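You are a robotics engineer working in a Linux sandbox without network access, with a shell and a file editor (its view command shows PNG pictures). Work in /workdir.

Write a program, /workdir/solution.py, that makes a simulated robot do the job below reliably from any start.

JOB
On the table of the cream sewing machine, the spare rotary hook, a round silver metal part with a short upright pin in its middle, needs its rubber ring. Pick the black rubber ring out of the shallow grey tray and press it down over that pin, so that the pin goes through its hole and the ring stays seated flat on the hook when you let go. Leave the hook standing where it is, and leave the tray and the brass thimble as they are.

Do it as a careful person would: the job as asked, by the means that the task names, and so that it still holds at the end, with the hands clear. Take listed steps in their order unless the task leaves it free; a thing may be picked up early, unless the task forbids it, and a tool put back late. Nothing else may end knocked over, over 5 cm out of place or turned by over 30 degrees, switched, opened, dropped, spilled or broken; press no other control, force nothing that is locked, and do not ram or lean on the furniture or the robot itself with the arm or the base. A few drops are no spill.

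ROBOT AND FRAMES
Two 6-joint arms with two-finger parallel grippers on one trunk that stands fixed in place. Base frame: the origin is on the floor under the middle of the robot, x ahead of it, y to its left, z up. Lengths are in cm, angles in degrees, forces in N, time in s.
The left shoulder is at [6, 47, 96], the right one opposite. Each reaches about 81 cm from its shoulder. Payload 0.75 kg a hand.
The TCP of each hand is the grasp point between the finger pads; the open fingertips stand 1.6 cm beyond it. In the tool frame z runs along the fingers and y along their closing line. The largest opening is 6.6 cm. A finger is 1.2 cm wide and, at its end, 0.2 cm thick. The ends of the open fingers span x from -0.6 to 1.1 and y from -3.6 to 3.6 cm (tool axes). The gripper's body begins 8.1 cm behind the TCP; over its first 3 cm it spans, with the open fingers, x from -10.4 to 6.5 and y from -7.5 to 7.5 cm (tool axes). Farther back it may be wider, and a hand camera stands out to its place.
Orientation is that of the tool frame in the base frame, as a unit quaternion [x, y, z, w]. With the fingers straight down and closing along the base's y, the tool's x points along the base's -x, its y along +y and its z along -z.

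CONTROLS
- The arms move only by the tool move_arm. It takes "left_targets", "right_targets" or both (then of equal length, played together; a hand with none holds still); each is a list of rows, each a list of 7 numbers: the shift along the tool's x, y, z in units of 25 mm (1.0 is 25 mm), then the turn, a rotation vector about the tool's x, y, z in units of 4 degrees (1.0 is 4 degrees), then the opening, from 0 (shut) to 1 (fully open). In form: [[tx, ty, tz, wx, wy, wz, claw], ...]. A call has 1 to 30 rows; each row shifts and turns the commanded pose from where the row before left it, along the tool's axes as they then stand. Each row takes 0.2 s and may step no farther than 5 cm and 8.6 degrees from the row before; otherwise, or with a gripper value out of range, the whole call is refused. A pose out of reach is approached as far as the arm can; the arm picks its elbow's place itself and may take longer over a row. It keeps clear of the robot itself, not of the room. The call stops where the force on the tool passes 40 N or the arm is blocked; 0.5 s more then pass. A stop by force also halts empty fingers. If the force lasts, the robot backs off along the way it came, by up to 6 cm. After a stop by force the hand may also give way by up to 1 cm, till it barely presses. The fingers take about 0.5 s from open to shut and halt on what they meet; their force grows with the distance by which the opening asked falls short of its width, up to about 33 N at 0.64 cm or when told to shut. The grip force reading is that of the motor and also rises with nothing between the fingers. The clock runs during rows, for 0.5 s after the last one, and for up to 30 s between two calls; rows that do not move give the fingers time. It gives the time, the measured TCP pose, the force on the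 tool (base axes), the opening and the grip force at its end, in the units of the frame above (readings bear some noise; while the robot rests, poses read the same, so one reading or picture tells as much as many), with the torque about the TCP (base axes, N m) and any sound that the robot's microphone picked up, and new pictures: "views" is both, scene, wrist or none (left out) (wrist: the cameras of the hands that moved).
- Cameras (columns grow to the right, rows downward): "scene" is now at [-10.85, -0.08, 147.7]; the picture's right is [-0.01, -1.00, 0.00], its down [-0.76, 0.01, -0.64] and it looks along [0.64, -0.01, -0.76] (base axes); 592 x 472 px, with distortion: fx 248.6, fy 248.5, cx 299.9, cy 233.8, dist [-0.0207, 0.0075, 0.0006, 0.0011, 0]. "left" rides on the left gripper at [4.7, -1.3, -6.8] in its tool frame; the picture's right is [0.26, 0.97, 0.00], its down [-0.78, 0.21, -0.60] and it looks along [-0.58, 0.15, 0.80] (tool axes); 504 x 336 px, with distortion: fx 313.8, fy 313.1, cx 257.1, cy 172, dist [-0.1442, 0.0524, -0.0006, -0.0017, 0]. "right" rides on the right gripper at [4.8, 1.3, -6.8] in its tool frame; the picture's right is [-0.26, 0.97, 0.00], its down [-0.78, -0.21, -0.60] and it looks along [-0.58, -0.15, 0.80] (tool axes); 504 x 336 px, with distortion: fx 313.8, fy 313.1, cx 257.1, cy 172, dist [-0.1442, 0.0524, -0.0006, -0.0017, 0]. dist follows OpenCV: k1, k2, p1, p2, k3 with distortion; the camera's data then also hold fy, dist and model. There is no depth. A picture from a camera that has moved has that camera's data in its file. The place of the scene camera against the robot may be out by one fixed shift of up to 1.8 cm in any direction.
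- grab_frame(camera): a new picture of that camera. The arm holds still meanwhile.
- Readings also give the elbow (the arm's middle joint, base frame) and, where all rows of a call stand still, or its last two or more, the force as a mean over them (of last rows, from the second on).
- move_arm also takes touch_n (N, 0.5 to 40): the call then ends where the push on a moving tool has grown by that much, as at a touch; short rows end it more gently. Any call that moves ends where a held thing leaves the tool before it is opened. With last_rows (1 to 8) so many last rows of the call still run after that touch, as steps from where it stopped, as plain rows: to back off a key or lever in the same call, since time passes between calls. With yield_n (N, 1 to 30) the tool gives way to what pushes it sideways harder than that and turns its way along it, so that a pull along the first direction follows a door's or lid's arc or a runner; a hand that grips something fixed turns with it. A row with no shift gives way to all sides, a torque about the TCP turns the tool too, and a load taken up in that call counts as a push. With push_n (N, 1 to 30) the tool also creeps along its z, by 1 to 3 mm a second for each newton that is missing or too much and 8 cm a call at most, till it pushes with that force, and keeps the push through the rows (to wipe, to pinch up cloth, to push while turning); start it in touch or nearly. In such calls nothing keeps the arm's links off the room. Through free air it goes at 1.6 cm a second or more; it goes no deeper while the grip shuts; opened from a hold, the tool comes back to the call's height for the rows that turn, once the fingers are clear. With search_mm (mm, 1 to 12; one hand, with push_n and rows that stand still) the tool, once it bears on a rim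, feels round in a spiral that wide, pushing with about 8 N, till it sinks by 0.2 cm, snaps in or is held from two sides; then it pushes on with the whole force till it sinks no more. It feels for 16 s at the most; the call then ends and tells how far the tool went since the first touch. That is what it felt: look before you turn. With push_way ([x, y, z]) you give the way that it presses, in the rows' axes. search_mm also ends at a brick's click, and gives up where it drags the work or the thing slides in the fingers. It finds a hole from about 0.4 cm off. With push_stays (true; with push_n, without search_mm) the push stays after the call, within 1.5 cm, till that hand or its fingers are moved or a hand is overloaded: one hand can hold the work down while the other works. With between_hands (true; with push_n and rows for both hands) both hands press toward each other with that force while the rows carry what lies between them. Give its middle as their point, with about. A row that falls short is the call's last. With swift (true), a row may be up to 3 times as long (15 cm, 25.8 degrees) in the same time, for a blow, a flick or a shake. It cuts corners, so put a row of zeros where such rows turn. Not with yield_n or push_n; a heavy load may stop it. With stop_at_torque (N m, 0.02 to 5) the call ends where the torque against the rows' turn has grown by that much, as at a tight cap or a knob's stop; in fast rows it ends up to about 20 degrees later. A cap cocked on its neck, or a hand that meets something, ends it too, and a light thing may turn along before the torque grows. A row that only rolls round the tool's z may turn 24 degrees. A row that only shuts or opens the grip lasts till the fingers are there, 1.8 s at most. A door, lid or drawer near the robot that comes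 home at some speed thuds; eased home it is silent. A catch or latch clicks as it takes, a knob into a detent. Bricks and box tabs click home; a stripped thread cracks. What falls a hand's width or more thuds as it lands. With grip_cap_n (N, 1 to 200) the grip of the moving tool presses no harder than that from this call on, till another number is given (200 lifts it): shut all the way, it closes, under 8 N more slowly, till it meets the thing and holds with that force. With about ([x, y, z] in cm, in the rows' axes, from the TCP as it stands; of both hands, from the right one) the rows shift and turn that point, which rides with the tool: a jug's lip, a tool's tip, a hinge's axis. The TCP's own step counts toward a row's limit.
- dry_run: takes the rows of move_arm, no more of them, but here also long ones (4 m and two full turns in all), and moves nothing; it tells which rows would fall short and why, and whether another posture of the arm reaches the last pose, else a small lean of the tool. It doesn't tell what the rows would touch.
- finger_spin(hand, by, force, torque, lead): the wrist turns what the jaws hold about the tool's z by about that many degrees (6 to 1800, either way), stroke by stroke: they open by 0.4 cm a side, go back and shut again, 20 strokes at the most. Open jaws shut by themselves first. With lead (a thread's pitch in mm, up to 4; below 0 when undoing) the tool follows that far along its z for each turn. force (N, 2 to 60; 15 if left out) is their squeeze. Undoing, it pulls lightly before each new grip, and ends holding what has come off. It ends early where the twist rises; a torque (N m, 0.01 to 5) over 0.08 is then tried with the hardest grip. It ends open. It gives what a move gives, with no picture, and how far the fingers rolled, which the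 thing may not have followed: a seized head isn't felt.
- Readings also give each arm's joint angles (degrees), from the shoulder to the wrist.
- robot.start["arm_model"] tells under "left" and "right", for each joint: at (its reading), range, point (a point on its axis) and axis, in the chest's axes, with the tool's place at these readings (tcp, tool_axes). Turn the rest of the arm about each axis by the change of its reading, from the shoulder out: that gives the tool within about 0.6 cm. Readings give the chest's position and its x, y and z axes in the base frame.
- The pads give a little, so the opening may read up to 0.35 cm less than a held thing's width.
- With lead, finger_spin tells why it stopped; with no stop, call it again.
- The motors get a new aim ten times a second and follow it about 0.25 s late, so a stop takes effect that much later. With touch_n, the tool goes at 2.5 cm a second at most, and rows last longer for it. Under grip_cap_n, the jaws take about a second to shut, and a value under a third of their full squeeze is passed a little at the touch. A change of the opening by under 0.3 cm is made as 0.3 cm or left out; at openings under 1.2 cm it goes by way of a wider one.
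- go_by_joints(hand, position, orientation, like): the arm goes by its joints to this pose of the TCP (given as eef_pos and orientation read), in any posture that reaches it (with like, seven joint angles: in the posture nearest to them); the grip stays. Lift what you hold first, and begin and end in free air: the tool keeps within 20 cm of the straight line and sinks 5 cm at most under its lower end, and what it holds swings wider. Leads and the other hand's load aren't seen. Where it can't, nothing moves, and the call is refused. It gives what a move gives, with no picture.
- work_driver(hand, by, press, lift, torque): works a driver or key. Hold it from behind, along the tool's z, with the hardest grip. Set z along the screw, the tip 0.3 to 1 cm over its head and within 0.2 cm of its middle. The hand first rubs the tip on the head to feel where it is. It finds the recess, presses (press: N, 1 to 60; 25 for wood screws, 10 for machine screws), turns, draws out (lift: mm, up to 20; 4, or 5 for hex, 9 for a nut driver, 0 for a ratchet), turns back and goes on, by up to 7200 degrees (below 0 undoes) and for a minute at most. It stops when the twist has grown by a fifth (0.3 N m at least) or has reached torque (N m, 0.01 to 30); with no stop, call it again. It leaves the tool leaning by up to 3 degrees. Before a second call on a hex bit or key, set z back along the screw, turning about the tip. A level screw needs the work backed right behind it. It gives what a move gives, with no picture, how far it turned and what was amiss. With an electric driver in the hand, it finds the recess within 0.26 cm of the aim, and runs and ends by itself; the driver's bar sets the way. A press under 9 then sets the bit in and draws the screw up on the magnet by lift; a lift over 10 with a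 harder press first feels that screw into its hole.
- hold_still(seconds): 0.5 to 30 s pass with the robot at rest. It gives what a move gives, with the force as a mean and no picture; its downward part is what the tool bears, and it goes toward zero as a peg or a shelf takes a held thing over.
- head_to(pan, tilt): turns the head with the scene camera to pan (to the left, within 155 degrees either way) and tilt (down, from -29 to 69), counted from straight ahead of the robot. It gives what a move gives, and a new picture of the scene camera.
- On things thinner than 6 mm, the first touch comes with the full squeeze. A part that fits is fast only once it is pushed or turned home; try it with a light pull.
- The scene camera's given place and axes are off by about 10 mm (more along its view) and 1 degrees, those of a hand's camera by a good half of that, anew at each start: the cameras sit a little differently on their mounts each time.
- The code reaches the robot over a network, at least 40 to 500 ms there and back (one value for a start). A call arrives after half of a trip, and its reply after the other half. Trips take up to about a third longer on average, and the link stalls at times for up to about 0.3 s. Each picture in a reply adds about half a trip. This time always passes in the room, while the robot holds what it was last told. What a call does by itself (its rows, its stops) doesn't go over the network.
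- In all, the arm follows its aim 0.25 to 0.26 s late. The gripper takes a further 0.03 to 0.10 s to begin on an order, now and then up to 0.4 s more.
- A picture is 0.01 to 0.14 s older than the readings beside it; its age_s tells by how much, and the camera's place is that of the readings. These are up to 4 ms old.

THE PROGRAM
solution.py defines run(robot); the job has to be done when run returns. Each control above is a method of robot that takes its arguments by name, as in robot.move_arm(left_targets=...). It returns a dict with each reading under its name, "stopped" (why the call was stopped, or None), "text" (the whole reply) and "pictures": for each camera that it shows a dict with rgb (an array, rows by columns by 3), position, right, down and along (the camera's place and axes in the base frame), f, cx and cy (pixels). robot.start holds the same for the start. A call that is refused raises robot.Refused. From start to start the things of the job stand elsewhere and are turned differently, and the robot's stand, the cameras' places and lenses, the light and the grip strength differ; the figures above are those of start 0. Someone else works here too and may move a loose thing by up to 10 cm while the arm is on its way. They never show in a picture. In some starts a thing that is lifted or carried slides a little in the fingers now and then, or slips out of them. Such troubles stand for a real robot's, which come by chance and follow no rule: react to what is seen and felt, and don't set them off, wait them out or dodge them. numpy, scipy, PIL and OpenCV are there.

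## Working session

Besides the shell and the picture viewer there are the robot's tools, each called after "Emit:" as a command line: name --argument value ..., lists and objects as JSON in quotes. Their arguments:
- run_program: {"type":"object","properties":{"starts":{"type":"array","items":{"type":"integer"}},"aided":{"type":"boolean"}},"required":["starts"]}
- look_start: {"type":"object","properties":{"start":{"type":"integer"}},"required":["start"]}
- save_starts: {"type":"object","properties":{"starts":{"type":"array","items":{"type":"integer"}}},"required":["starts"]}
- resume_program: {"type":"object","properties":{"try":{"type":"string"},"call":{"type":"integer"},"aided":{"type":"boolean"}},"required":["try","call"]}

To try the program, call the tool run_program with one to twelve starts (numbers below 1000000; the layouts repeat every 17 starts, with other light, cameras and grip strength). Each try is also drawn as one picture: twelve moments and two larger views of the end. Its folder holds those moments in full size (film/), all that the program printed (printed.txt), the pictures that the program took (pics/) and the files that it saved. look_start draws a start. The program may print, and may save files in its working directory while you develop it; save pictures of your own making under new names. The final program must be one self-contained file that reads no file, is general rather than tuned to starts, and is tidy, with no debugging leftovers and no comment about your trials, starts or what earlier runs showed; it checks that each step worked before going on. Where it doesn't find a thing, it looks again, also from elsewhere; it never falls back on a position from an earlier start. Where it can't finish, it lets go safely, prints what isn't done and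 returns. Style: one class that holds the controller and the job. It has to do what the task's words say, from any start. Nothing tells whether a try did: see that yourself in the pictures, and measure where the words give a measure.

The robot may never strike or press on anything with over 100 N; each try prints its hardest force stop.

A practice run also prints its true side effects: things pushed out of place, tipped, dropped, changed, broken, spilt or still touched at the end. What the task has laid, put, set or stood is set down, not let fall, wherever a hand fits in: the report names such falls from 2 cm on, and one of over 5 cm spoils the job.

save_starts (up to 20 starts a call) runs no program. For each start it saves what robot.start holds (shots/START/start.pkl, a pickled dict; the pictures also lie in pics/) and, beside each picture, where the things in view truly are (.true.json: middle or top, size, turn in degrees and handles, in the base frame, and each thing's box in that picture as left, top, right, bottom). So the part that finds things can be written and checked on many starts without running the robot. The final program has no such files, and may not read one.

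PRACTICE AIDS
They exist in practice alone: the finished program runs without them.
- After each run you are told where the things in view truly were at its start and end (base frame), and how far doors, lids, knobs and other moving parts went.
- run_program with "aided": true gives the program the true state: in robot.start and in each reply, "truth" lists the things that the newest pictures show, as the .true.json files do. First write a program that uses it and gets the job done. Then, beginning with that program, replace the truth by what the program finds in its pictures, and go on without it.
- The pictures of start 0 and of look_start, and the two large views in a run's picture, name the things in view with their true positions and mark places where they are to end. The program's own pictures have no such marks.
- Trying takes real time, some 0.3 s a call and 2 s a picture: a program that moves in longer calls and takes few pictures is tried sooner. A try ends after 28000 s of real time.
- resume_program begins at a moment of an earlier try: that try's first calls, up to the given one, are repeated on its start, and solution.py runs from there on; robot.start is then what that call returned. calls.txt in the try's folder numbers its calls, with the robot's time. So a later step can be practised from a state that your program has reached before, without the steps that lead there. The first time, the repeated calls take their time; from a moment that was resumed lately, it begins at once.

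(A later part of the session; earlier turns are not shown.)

Emit:
run_program --starts '[200,201,202,203,204,205,206,207,208,209,210,211]'

```text
start 200: the program ran to its end; ended at 98 s after 52 calls; force stops 0; side effects: none; picture: runs/024_start200/film.png
truly, at the start (base frame, cm): new winder tyre middle [54.0, 2.2, 73.7], turned -90.0 degrees; new rotary hook middle [36.0, -7.4, 74.4], turned -24.0 degrees; new thimble middle [47.0, -13.8, 74.0], turned -90.0 degrees; coverstitch machine foot lifter middle [69.9, -6.3, 92.2], turned to 70.0 degrees (shut 0.0, open 70.0); coverstitch machine needle bar middle [72.0, -15.0, 88.6], slid to 0.0 (shut 0.0, open 2.4); label tray middle [54.0, 2.2, 73.5], turned 0.0 degrees; coverstitch machine presser foot middle [72.0, -13.5, 86.3], slid to 1.2 (shut 0.0, open 1.2); coverstitch machine feed dog middle [72.0, -14.9, 81.6], slid to 0.0 (shut -0.6, open 0.6); coverstitch machine first tension knob middle [81.0, -19.1, 100.5], turned to 90.0 degrees (shut 0.0, open 180.0)
truly, at the end (base frame, cm): new winder tyre middle [36.0, -7.5, 74.9], turned -108.0 degrees; new rotary hook middle [36.0, -7.5, 74.4], turned -23.0 degrees; new thimble middle [47.0, -13.8, 74.0], turned -90.0 degrees
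truly, parts that move: coverstitch machine foot lifter turns from 0 (shut) to 70 (open) degrees: 70 at the start, 70 to 70 on the way, 70 at the end; coverstitch machine needle bar slides from 0 (shut) to 24 (open) mm: 0 at the start, 0 to 0 on the way, 0 at the end; coverstitch machine presser foot slides from 0 (shut) to 12 (open) mm: 12 at the start, 12 to 12 on the way, 12 at the end; coverstitch machine feed dog slides from -6 (shut) to 6 (open) mm: 0 at the start, 0 to 0 on the way, 0 at the end; coverstitch machine first tension knob turns from 0 (shut) to 180 (open) degrees: 90 at the start, 90 to 90 on the way, 90 at the end; coverstitch machine looper cover turns from 0 (shut) to 85 (open) degrees: 0 at the start, 0 to 0 on the way, 0 at the end
Done: the ring is seated on the hook.

start 201: the program ran to its end; ended at 92 s after 47 calls; force stops 0; side effects: none; picture: runs/024_start201/film.png
truly, at the start (base frame, cm): new winder tyre middle [49.0, -3.5, 73.7], turned -90.0 degrees; new rotary hook middle [39.9, -0.7, 74.4], turned 24.0 degrees; new thimble middle [42.0, -19.5, 74.0], turned -90.0 degrees; label tray middle [49.0, -3.5, 73.5], turned 0.0 degrees; coverstitch machine foot lifter middle [64.9, -1.3, 92.2], turned to 70.0 degrees (shut 0.0, open 70.0); coverstitch machine needle bar middle [67.0, -10.0, 88.6], slid to 0.0 (shut 0.0, open 2.4); coverstitch machine presser foot middle [67.0, -8.5, 86.3], slid to 1.2 (shut 0.0, open 1.2); coverstitch machine first tension knob middle [76.0, -14.1, 100.5], turned to 90.0 degrees (shut 0.0, open 180.0)
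truly, at the end (base frame, cm): new winder tyre middle [40.1, -0.6, 74.9], turned -81.0 degrees; new rotary hook middle [40.0, -0.6, 74.4], turned 25.0 degrees; new thimble middle [42.0, -19.5, 74.0], turned -90.0 degrees; label tray middle [49.0, -3.5, 73.5], turned 0.0 degrees
truly, parts that move: coverstitch machine foot lifter turns from 0 (shut) to 70 (open) degrees: 70 at the start, 70 to 70 on the way, 70 at the end; coverstitch machine needle bar slides from 0 (shut) to 24 (open) mm: 0 at the start, 0 to 0 on the way, 0 at the end; coverstitch machine presser foot slides from 0 (shut) to 12 (open) mm: 12 at the start, 12 to 12 on the way, 12 at the end; coverstitch machine first tension knob turns from 0 (shut) to 180 (open) degrees: 90 at the start, 90 to 90 on the way, 90 at the end; coverstitch machine feed dog slides from -6 (shut) to 6 (open) mm: 0 at the start, 0 to 0 on the way, 0 at the end; coverstitch machine looper cover turns from 0 (shut) to 85 (open) degrees: 0 at the start, 0 to 0 on the way, 0 at the end
Done: the ring is seated on the hook.

start 202: the program ran to its end; ended at 108 s after 46 calls; force stops 0; side effects: none; picture: runs/024_start202/film.png
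truly, at the start (base frame, cm): new winder tyre middle [44.0, 13.8, 73.7], turned -90.0 degrees; new rotary hook middle [30.4, 4.1, 74.4], turned 80.0 degrees; label tray middle [44.0, 13.8, 73.5], turned 0.0 degrees; new thimble middle [37.0, -2.2, 74.0], turned -90.0 degrees; coverstitch machine foot lifter middle [59.9, -1.3, 92.2], turned to 70.0 degrees (shut 0.0, open 70.0); coverstitch machine presser foot middle [62.0, -8.5, 86.3], slid to 1.2 (shut 0.0, open 1.2)
truly, at the end (base frame, cm): new winder tyre middle [30.6, 4.1, 74.9], turned -110.0 degrees; new rotary hook middle [30.6, 3.9, 74.4], turned 80.0 degrees; label tray middle [44.0, 13.8, 73.5], turned 0.0 degrees; new thimble middle [37.0, -2.2, 74.0], turned -90.0 degrees; coverstitch machine presser foot middle [62.0, -8.5, 86.3], slid to 1.2 (shut 0.0, open 1.2); coverstitch machine feed dog middle [62.0, -9.9, 81.6], slid to 0.0 (shut -0.6, open 0.6); coverstitch machine foot lifter middle [59.9, -1.3, 92.2], turned to 70.0 degrees (shut 0.0, open 70.0)
truly, parts that move: coverstitch machine foot lifter turns from 0 (shut) to 70 (open) degrees: 70 at the start, 70 to 70 on the way, 70 at the end; coverstitch machine presser foot slides from 0 (shut) to 12 (open) mm: 12 at the start, 12 to 12 on the way, 12 at the end; coverstitch machine needle bar slides from 0 (shut) to 24 (open) mm: 0 at the start, 0 to 0 on the way, 0 at the end; coverstitch machine feed dog slides from -6 (shut) to 6 (open) mm: 0 at the start, 0 to 0 on the way, 0 at the end; coverstitch machine looper cover turns from 0 (shut) to 85 (open) degrees: 0 at the start, 0 to 0 on the way, 0 at the end
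Done: the ring is seated on the hook.

start 203: the program ran to its end; ended at 90 s after 50 calls; force stops 0; side effects: none; picture: runs/024_start203/film.png
truly, at the start (base frame, cm): new winder tyre middle [54.0, -5.2, 73.7], turned -90.0 degrees; new rotary hook middle [39.5, -11.5, 74.4], turned 114.0 degrees; new thimble middle [47.0, -21.2, 74.0], turned -90.0 degrees; label tray middle [54.0, -5.2, 73.5], turned 0.0 degrees; coverstitch machine foot lifter middle [69.9, -1.3, 92.2], turned to 70.0 degrees (shut 0.0, open 70.0); coverstitch machine needle bar middle [72.0, -10.0, 88.6], slid to 0.0 (shut 0.0, open 2.4); coverstitch machine presser foot middle [72.0, -8.5, 86.3], slid to 1.2 (shut 0.0, open 1.2)
truly, at the end (base frame, cm): new winder tyre middle [39.6, -11.4, 74.9], turned -85.0 degrees; new rotary hook middle [39.6, -11.4, 74.4], turned 114.0 degrees; new thimble middle [47.0, -21.2, 74.0], turned -90.0 degrees; label tray middle [54.0, -5.2, 73.5], turned 0.0 degrees
truly, parts that move: coverstitch machine foot lifter turns from 0 (shut) to 70 (open) degrees: 70 at the start, 70 to 70 on the way, 70 at the end; coverstitch machine needle bar slides from 0 (shut) to 24 (open) mm: 0 at the start, 0 to 0 on the way, 0 at the end; coverstitch machine presser foot slides from 0 (shut) to 12 (open) mm: 12 at the start, 12 to 12 on the way, 12 at the end; coverstitch machine first tension knob turns from 0 (shut) to 180 (open) degrees: 90 at the start, 90 to 90 on the way, 90 at the end; coverstitch machine looper cover turns from 0 (shut) to 85 (open) degrees: 0 at the start, 0 to 0 on the way, 0 at the end; coverstitch machine feed dog slides from -6 (shut) to 6 (open) mm: 0 at the start, 0 to 0 on the way, 0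 at the end
Done: the ring is seated on the hook.

start 204: the program ran to its end; ended at 112 s after 64 calls; force stops 0; side effects: none; picture: runs/024_start204/film.png
truly, at the start (base frame, cm): new winder tyre middle [49.0, -7.7, 73.7], turned -90.0 degrees; new rotary hook middle [30.6, -14.9, 74.4], turned -157.0 degrees; new thimble middle [42.0, -23.7, 74.0], turned -90.0 degrees; coverstitch machine foot lifter middle [64.9, -1.3, 92.2], turned to 70.0 degrees (shut 0.0, open 70.0); label tray middle [49.0, -7.7, 73.5], turned 0.0 degrees; coverstitch machine presser foot middle [67.0, -8.5, 86.3], slid to 1.2 (shut 0.0, open 1.2); coverstitch machine first tension knob middle [76.0, -14.1, 100.5], turned to 90.0 degrees (shut 0.0, open 180.0)
truly, at the end (base frame, cm): new winder tyre middle [30.8, -14.9, 74.9], turned -59.0 degrees; new rotary hook middle [30.7, -14.8, 74.4], turned -157.0 degrees; new thimble middle [42.0, -23.7, 74.0], turned -90.0 degrees; label tray middle [49.0, -7.7, 73.5], turned 0.0 degrees
truly, parts that move: coverstitch machine foot lifter turns from 0 (shut) to 70 (open) degrees: 70 at the start, 70 to 70 on the way, 70 at the end; coverstitch machine presser foot slides from 0 (shut) to 12 (open) mm: 12 at the start, 12 to 12 on the way, 12 at the end; coverstitch machine first tension knob turns from 0 (shut) to 180 (open) degrees: 90 at the start, 90 to 90 on the way, 90 at the end; coverstitch machine feed dog slides from -6 (shut) to 6 (open) mm: 0 at the start, 0 to 0 on the way, 0 at the end; coverstitch machine looper cover turns from 0 (shut) to 85 (open) degrees: 0 at the start, 0 to 0 on the way, 0 at the end
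Done: the ring is seated on the hook.

start 205: the program ran to its end; ended at 77 s after 44 calls; force stops 0; side effects: none; picture: runs/024_start205/film.png
truly, at the start (base frame, cm): new winder tyre middle [39.0, 5.0, 73.7], turned -90.0 degrees; new rotary hook middle [28.5, 17.0, 74.4], turned 95.0 degrees; coverstitch machine foot lifter middle [59.9, 3.7, 92.2], turned to 70.0 degrees (shut 0.0, open 70.0); label tray middle [39.0, 5.0, 73.5], turned 0.0 degrees; new thimble middle [32.0, -11.0, 74.0], turned -90.0 degrees; coverstitch machine needle bar middle [62.0, -5.0, 88.6], slid to 0.0 (shut 0.0, open 2.4); coverstitch machine presser foot middle [62.0, -3.5, 86.3], slid to 1.2 (shut 0.0, open 1.2); coverstitch machine feed dog middle [62.0, -4.9, 81.6], slid to 0.0 (shut -0.6, open 0.6); coverstitch machine second tension knob middle [76.0, -9.1, 100.2], turned to 90.0 degrees (shut 0.0, open 180.0)
truly, at the end (base frame, cm): new winder tyre middle [28.7, 17.1, 74.9], turned -91.0 degrees; new rotary hook middle [28.5, 17.0, 74.4], turned 95.0 degrees; new thimble middle [32.0, -11.0, 74.0], turned -90.0 degrees; label tray middle [39.0, 5.0, 73.5], turned 0.0 degrees; coverstitch machine foot lifter middle [59.9, 3.7, 92.2], turned to 70.0 degrees (shut 0.0, open 70.0); coverstitch machine needle bar middle [62.0, -5.0, 88.6], slid to 0.0 (shut 0.0, open 2.4)
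truly, parts that move: coverstitch machine foot lifter turns from 0 (shut) to 70 (open) degrees: 70 at the start, 70 to 70 on the way, 70 at the end; coverstitch machine needle bar slides from 0 (shut) to 24 (open) mm: 0 at the start, 0 to 0 on the way, 0 at the end; coverstitch machine presser foot slides from 0 (shut) to 12 (open) mm: 12 at the start, 12 to 12 on the way, 12 at the end; coverstitch machine feed dog slides from -6 (shut) to 6 (open) mm: 0 at the start, 0 to 0 on the way, 0 at the end; coverstitch machine second tension knob turns from 0 (shut) to 180 (open) degrees: 90 at the start, 90 to 90 on the way, 90 at the end; coverstitch machine looper cover turns from 0 (shut) to 85 (open) degrees: 0 at the start, 0 to 0 on the way, 0 at the end
Done: the ring is seated on the hook.

start 206: the program ran to its end; ended at 87 s after 47 calls; force stops 0; side effects: none; picture: runs/024_start206/film.png
truly, at the start (base frame, cm): new winder tyre middle [49.0, 11.4, 73.7], turned -90.0 degrees; new rotary hook middle [39.7, 20.7, 74.4], turned -158.0 degrees; new thimble middle [42.0, -4.6, 74.0], turned -90.0 degrees; label tray middle [49.0, 11.4, 73.5], turned 0.0 degrees; coverstitch machine foot lifter middle [64.9, -1.3, 92.2], turned to 70.0 degrees (shut 0.0, open 70.0); coverstitch machine needle bar middle [67.0, -10.0, 88.6], slid to 0.0 (shut 0.0, open 2.4); coverstitch machine presser foot middle [67.0, -8.5, 86.3], slid to 1.2 (shut 0.0, open 1.2)
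truly, at the end (base frame, cm): new winder tyre middle [39.6, 20.6, 74.9], turned -90.0 degrees; new rotary hook middle [39.6, 20.6, 74.4], turned -155.0 degrees; label tray middle [49.2, 11.6, 73.5], turned 0.0 degrees; new thimble middle [42.0, -4.6, 74.0], turned -90.0 degrees
truly, parts that move: coverstitch machine foot lifter turns from 0 (shut) to 70 (open) degrees: 70 at the start, 70 to 70 on the way, 70 at the end; coverstitch machine needle bar slides from 0 (shut) to 24 (open) mm: 0 at the start, 0 to 0 on the way, 0 at the end; coverstitch machine presser foot slides from 0 (shut) to 12 (open) mm: 12 at the start, 12 to 12 on the way, 12 at the end; coverstitch machine looper cover turns from 0 (shut) to 85 (open) degrees: 0 at the start, 0 to 0 on the way, 0 at the end
Done: the ring is seated on the hook.

start 207: the program ran to its end; ended at 78 s after 42 calls; force stops 0; side effects: none; picture: runs/024_start207/film.png
truly, at the start (base frame, cm): new winder tyre middle [44.0, 3.3, 73.7], turned -90.0 degrees; new rotary hook middle [31.2, 14.8, 74.4], turned -137.0 degrees; new thimble middle [37.0, -12.7, 74.0], turned -90.0 degrees; coverstitch machine foot lifter middle [59.9, -6.3, 92.2], turned to 70.0 degrees (shut 0.0, open 70.0); label tray middle [44.0, 3.3, 73.5], turned 0.0 degrees; coverstitch machine presser foot middle [62.0, -13.5, 86.3], slid to 1.2 (shut 0.0, open 1.2)
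truly, at the end (base frame, cm): new winder tyre middle [31.2, 15.1, 74.9], turned -91.0 degrees; new rotary hook middle [31.2, 14.9, 74.4], turned -137.0 degrees; new thimble middle [37.0, -12.7, 74.0], turned -90.0 degrees; coverstitch machine needle bar middle [62.0, -15.0, 88.6], slid to 0.0 (shut 0.0, open 2.4); coverstitch machine presser foot middle [62.0, -13.5, 86.3], slid to 1.2 (shut 0.0, open 1.2); coverstitch machine foot lifter middle [59.9, -6.3, 92.2], turned to 70.0 degrees (shut 0.0, open 70.0); label tray middle [44.0, 3.3, 73.5], turned 0.0 degrees; coverstitch machine first tension knob middle [71.0, -19.1, 100.5], turned to 90.0 degrees (shut 0.0, open 180.0)
truly, parts that move: coverstitch machine foot lifter turns from 0 (shut) to 70 (open) degrees: 70 at the start, 70 to 70 on the way, 70 at the end; coverstitch machine presser foot slides from 0 (shut) to 12 (open) mm: 12 at the start, 12 to 12 on the way, 12 at the end; coverstitch machine looper cover turns from 0 (shut) to 85 (open) degrees: 0 at the start, 0 to 0 on the way, 0 at the end; coverstitch machine needle bar slides from 0 (shut) to 24 (open) mm: 0 at the start, 0 to 0 on the way, 0 at the end; coverstitch machine first tension knob turns from 0 (shut) to 180 (open) degrees: 90 at the start, 90 to 90 on the way, 90 at the end
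Done: the ring is seated on the hook.

start 208: the program ran to its end; ended at 91 s after 54 calls; force stops 0; side effects: none; picture: runs/024_start208/film.png
truly, at the start (base frame, cm): new winder tyre middle [49.0, 5.6, 73.7], turned -90.0 degrees; new rotary hook middle [37.4, 14.9, 74.4], turned -119.0 degrees; new thimble middle [42.0, -10.4, 74.0], turned -90.0 degrees; coverstitch machine foot lifter middle [64.9, -6.3, 92.2], turned to 70.0 degrees (shut 0.0, open 70.0); label tray middle [49.0, 5.6, 73.5], turned 0.0 degrees; coverstitch machine needle bar middle [67.0, -15.0, 88.6], slid to 0.0 (shut 0.0, open 2.4); coverstitch machine presser foot middle [67.0, -13.5, 86.3], slid to 1.2 (shut 0.0, open 1.2)
truly, at the end (base frame, cm): new winder tyre middle [37.3, 15.0, 74.9], turned -92.0 degrees; new rotary hook middle [37.4, 15.0, 74.4], turned -118.0 degrees; new thimble middle [42.0, -10.4, 74.0], turned -90.0 degrees; label tray middle [49.0, 5.6, 73.5], turned 0.0 degrees; coverstitch machine presser foot middle [67.0, -13.5, 86.3], slid to 1.2 (shut 0.0, open 1.2); coverstitch machine foot lifter middle [64.9, -6.3, 92.2], turned to 70.0 degrees (shut 0.0, open 70.0)
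truly, parts that move: coverstitch machine foot lifter turns from 0 (shut) to 70 (open) degrees: 70 at the start, 70 to 70 on the way, 70 at the end; coverstitch machine needle bar slides from 0 (shut) to 24 (open) mm: 0 at the start, 0 to 0 on the way, 0 at the end; coverstitch machine presser foot slides from 0 (shut) to 12 (open) mm: 12 at the start, 12 to 12 on the way, 12 at the end; coverstitch machine feed dog slides from -6 (shut) to 6 (open) mm: 0 at the start, 0 to 0 on the way, 0 at the end
Done: the ring is seated on the hook.

start 209: the program ran to its end; ended at 99 s after 46 calls; force stops 0; side effects: none; picture: runs/024_start209/film.png
truly, at the start (base frame, cm): new winder tyre middle [49.0, 9.3, 73.7], turned -90.0 degrees; new rotary hook middle [31.3, -1.1, 74.4], turned 51.0 degrees; new thimble middle [42.0, -6.7, 74.0], turned -90.0 degrees; coverstitch machine foot lifter middle [64.9, -6.3, 92.2], turned to 70.0 degrees (shut 0.0, open 70.0); label tray middle [49.0, 9.3, 73.5], turned 0.0 degrees; coverstitch machine needle bar middle [67.0, -15.0, 88.6], slid to 0.0 (shut 0.0, open 2.4); coverstitch machine presser foot middle [67.0, -13.5, 86.3], slid to 1.2 (shut 0.0, open 1.2); coverstitch machine feed dog middle [67.0, -14.9, 81.6], slid to 0.0 (shut -0.6, open 0.6)
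truly, at the end (base frame, cm): new winder tyre middle [31.4, -1.0, 74.9], turned -111.0 degrees; new rotary hook middle [31.3, -1.0, 74.4], turned 51.0 degrees; new thimble middle [42.0, -6.7, 74.0], turned -90.0 degrees; label tray middle [49.0, 9.3, 73.5], turned 0.0 degrees; coverstitch machine presser foot middle [67.0, -13.5, 86.3], slid to 1.2 (shut 0.0, open 1.2); coverstitch machine foot lifter middle [64.9, -6.3, 92.2], turned to 70.0 degrees (shut 0.0, open 70.0)
truly, parts that move: coverstitch machine foot lifter turns from 0 (shut) to 70 (open) degrees: 70 at the start, 70 to 70 on the way, 70 at the end; coverstitch machine needle bar slides from 0 (shut) to 24 (open) mm: 0 at the start, 0 to 0 on the way, 0 at the end; coverstitch machine presser foot slides from 0 (shut) to 12 (open) mm: 12 at the start, 12 to 12 on the way, 12 at the end; coverstitch machine feed dog slides from -6 (shut) to 6 (open) mm: 0 at the start, 0 to 0 on the way, 0 at the end; coverstitch machine looper cover turns from 0 (shut) to 85 (open) degrees: 0 at the start, 0 to 0 on the way, 0 at the end
Done: the ring is seated on the hook.

start 210: the program ran to its end; ended at 92 s after 50 calls; force stops 0; side effects: none; picture: runs/024_start210/film.png
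truly, at the start (base frame, cm): new winder tyre middle [46.8, 0.0, 73.7], turned -90.0 degrees; new rotary hook middle [36.7, 4.3, 74.4], turned -95.0 degrees; new thimble middle [39.8, -16.0, 74.0], turned -90.0 degrees; label tray middle [46.8, 0.0, 73.5], turned 0.0 degrees; coverstitch machine foot lifter middle [69.9, -1.3, 92.2], turned to 70.0 degrees (shut 0.0, open 70.0); coverstitch machine needle bar middle [72.0, -10.0, 88.6], slid to 0.0 (shut 0.0, open 2.4); coverstitch machine presser foot middle [72.0, -8.5, 86.3], slid to 1.2 (shut 0.0, open 1.2)
truly, at the end (base frame, cm): new winder tyre middle [36.7, 4.3, 74.9], turned -95.0 degrees; new rotary hook middle [36.7, 4.2, 74.4], turned -95.0 degrees; new thimble middle [39.8, -16.0, 74.0], turned -90.0 degrees; label tray middle [47.0, 0.3, 73.5], turned 0.0 degrees
truly, parts that move: coverstitch machine foot lifter turns from 0 (shut) to 70 (open) degrees: 70 at the start, 70 to 70 on the way, 70 at the end; coverstitch machine needle bar slides from 0 (shut) to 24 (open) mm: 0 at the start, 0 to 0 on the way, 0 at the end; coverstitch machine presser foot slides from 0 (shut) to 12 (open) mm: 12 at the start, 12 to 12 on the way, 12 at the end; coverstitch machine first tension knob turns from 0 (shut) to 180 (open) degrees: 90 at the start, 90 to 90 on the way, 90 at the end; coverstitch machine looper cover turns from 0 (shut) to 85 (open) degrees: 0 at the start, 0 to 0 on the way, 0 at the end
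Done: the ring is seated on the hook.

start 211: the program ran to its end; ended at 74 s after 43 calls; force stops 0; side effects: none; picture: runs/024_start211/film.png
truly, at the start (base frame, cm): new winder tyre middle [49.0, 20.8, 73.7], turned -90.0 degrees; new rotary hook middle [33.7, 19.7, 74.4], turned 155.0 degrees; label tray middle [49.0, 20.8, 73.5], turned 0.0 degrees; new thimble middle [42.0, 4.8, 74.0], turned -90.0 degrees; coverstitch machine foot lifter middle [64.9, 3.7, 92.2], turned to 70.0 degrees (shut 0.0, open 70.0); coverstitch machine needle bar middle [67.0, -5.0, 88.6], slid to 0.0 (shut 0.0, open 2.4); coverstitch machine presser foot middle [67.0, -3.5, 86.3], slid to 1.2 (shut 0.0, open 1.2)
truly, at the end (base frame, cm): new winder tyre middle [33.4, 19.9, 74.9], turned -105.0 degrees; new rotary hook middle [33.6, 19.8, 74.4], turned 155.0 degrees; label tray middle [49.0, 20.8, 73.5], turned 0.0 degrees; new thimble middle [42.0, 4.8, 74.0], turned -90.0 degrees
truly, parts that move: coverstitch machine foot lifter turns from 0 (shut) to 70 (open) degrees: 70 at the start, 70 to 70 on the way, 70 at the end; coverstitch machine needle bar slides from 0 (shut) to 24 (open) mm: 0 at the start, 0 to 0 on the way, 0 at the end; coverstitch machine presser foot slides from 0 (shut) to 12 (open) mm: 12 at the start, 12 to 12 on the way, 12 at the end; coverstitch machine looper cover turns from 0 (shut) to 85 (open) degrees: 0 at the start, 0 to 0 on the way, 0 at the end
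Done: the ring is seated on the hook.
```

```bash
cd /workdir/runs && ls 024_start204; sed -n '30,33p' 024_start204/calls.txt | cut -c1-200; for d in 024*; do echo -n "$d grips:$(grep -c grip_cap $d/calls.txt) stops:$(grep -ci 'stop\|left the' $d/calls.txt); "; done
```

```text
calls.txt
film
film.png
pics
printed.txt
solution.py
30 51.4 s grab_frame
31 54.9 s move_arm
32 58.0 s move_arm
33 58.1 s grab_frame
024_start200 grips:0 stops:0; 024_start201 grips:0 stops:0; 024_start202 grips:0 stops:0; 024_start203 grips:0 stops:0; 024_start204 grips:0 stops:0; 024_start205 grips:0 stops:0; 024_start206 grips:0 stops:0; 024_start207 grips:0 stops:0; 024_start208 grips:0 stops:0; 024_start209 grips:0 stops:0; 024_start210 grips:0 stops:0; 024_start211 grips:0 stops:0; 
```

View /workdir/runs/024_start204/film.png

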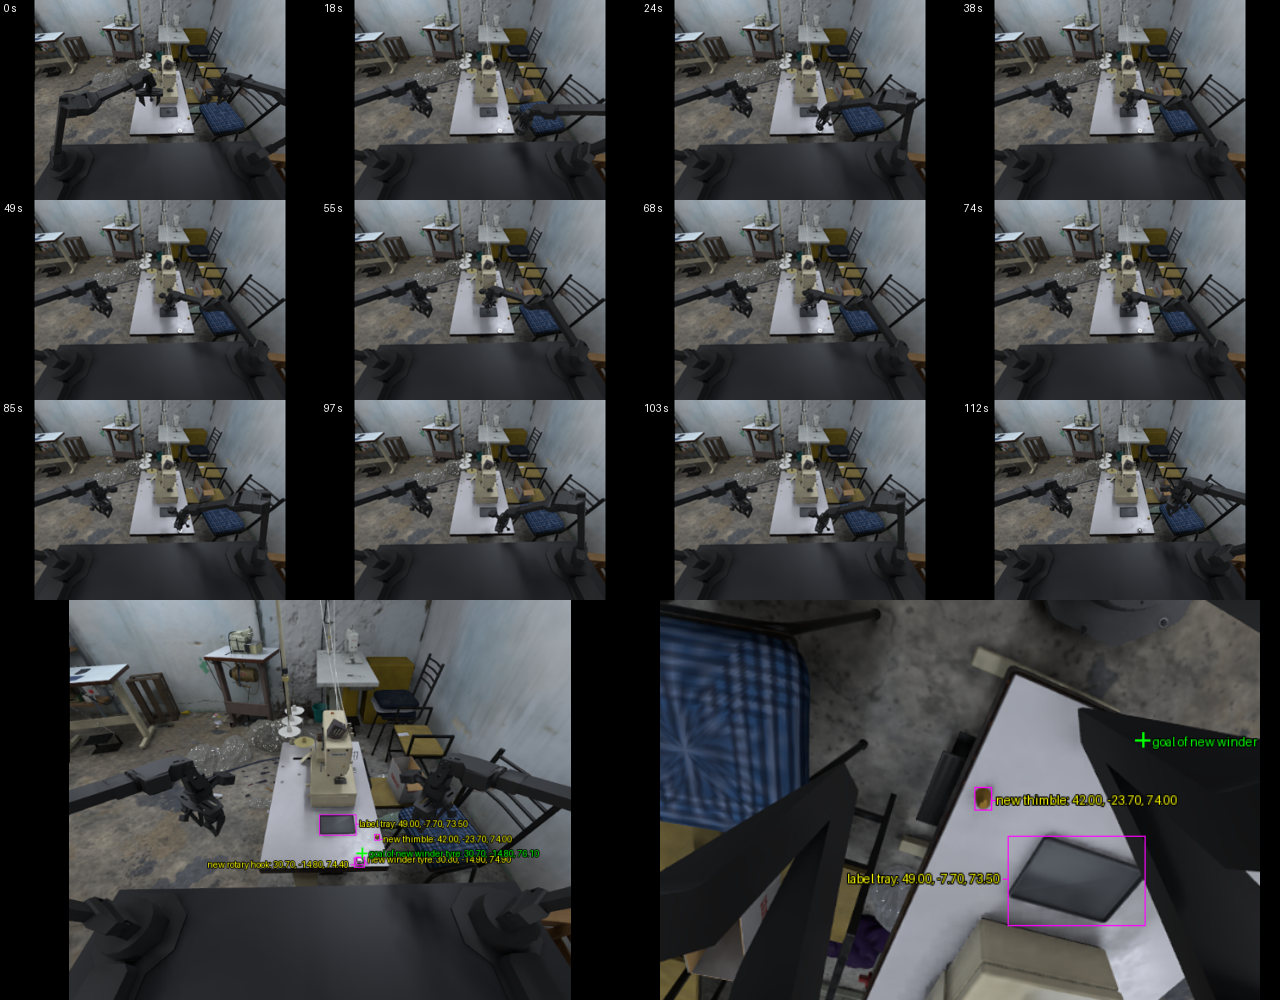

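```bash
cd /workdir && cmp solution.py dev/core.py && echo same; ls; ls runs | tail -15; ls runs/024_start204 runs/024_start204/pics; cat runs/024_start204/printed.txt; cut -c1-170 runs/024_start204/calls.txt
```

```text
same
dev
pics
runs
shots
solution.py
start0
summ.py
023_start127
023_start128
023_start129
024_start200
024_start201
024_start202
024_start203
024_start204
024_start205
024_start206
024_start207
024_start208
024_start209
024_start210
024_start211
runs/024_start204:
calls.txt
film
film.png
pics
printed.txt
solution.py

runs/024_start204/pics:
000_left.json
000_left.png
000_right.json
000_right.png
000_scene.json
000_scene.png
002_left.json
002_left.png
005_right.json
005_right.png
009_right.json
009_right.png
011_right.json
011_right.png
014_right.json
014_right.png
016_right.json
016_right.png
019_right.json
019_right.png
021_right.json
021_right.png
022_right.json
022_right.png
025_right.json
025_right.png
027_right.json
027_right.png
030_right.json
030_right.png
032_right.json
032_right.png
035_right.json
035_right.png
037_right.json
037_right.png
041_right.json
041_right.png
044_right.json
044_right.png
046_right.json
046_right.png
047_right.json
047_right.png
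050_right.json
050_right.png
052_right.json
052_right.png
055_right.json
055_right.png
061_right.json
061_right.png
063_right.json
063_right.png
066_right.json
066_right.png
068_right.json
068_right.png
071_right.json
071_right.png
078_right.json
078_right.png
Done: the ring is seated on the hook.
1 3.6 s move_arm
2 3.7 s grab_frame
3 10.2 s move_arm
4 10.3 s grab_frame
5 15.2 s move_arm
6 18.0 s move_arm
7 18.1 s grab_frame
8 21.7 s move_arm
9 21.9 s grab_frame
10 24.4 s move_arm
11 24.6 s grab_frame
12 28.1 s move_arm
13 28.2 s grab_frame
14 31.8 s move_arm
15 32.0 s grab_frame
16 34.6 s move_arm
17 34.7 s grab_frame
18 35.5 s grab_frame
19 37.5 s move_arm
20 37.7 s grab_frame
21 40.4 s move_arm
22 40.5 s grab_frame
23 43.0 s move_arm
24 43.1 s grab_frame
25 46.4 s move_arm
26 46.5 s grab_frame
27 49.0 s move_arm
28 49.1 s grab_frame
29 51.2 s move_arm
30 51.4 s grab_frame
31 54.9 s move_arm
32 58.0 s move_arm
33 58.1 s grab_frame
34 61.7 s move_arm
35 61.8 s grab_frame
36 64.5 s move_arm
37 64.6 s grab_frame
38 65.5 s grab_frame
39 68.1 s move_arm
40 68.2 s grab_frame
41 70.9 s move_arm
42 71.0 s grab_frame
43 74.1 s move_arm
44 74.2 s grab_frame
45 76.9 s move_arm
46 79.3 s move_arm
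47 84.6 s move_arm
48 84.7 s grab_frame
49 87.8 s move_arm
50 88.0 s grab_frame
51 90.8 s move_arm
52 91.0 s grab_frame
53 93.6 s move_arm
54 93.7 s grab_frame
55 96.7 s move_arm
56 96.8 s grab_frame
57 99.2 s move_arm
58 100.3 s move_arm
59 102.8 s move_arm
60 104.8 s move_arm
61 106.3 s move_arm
62 106.5 s grab_frame
63 109.1 s move_arm
64 112.1 s move_arm
```

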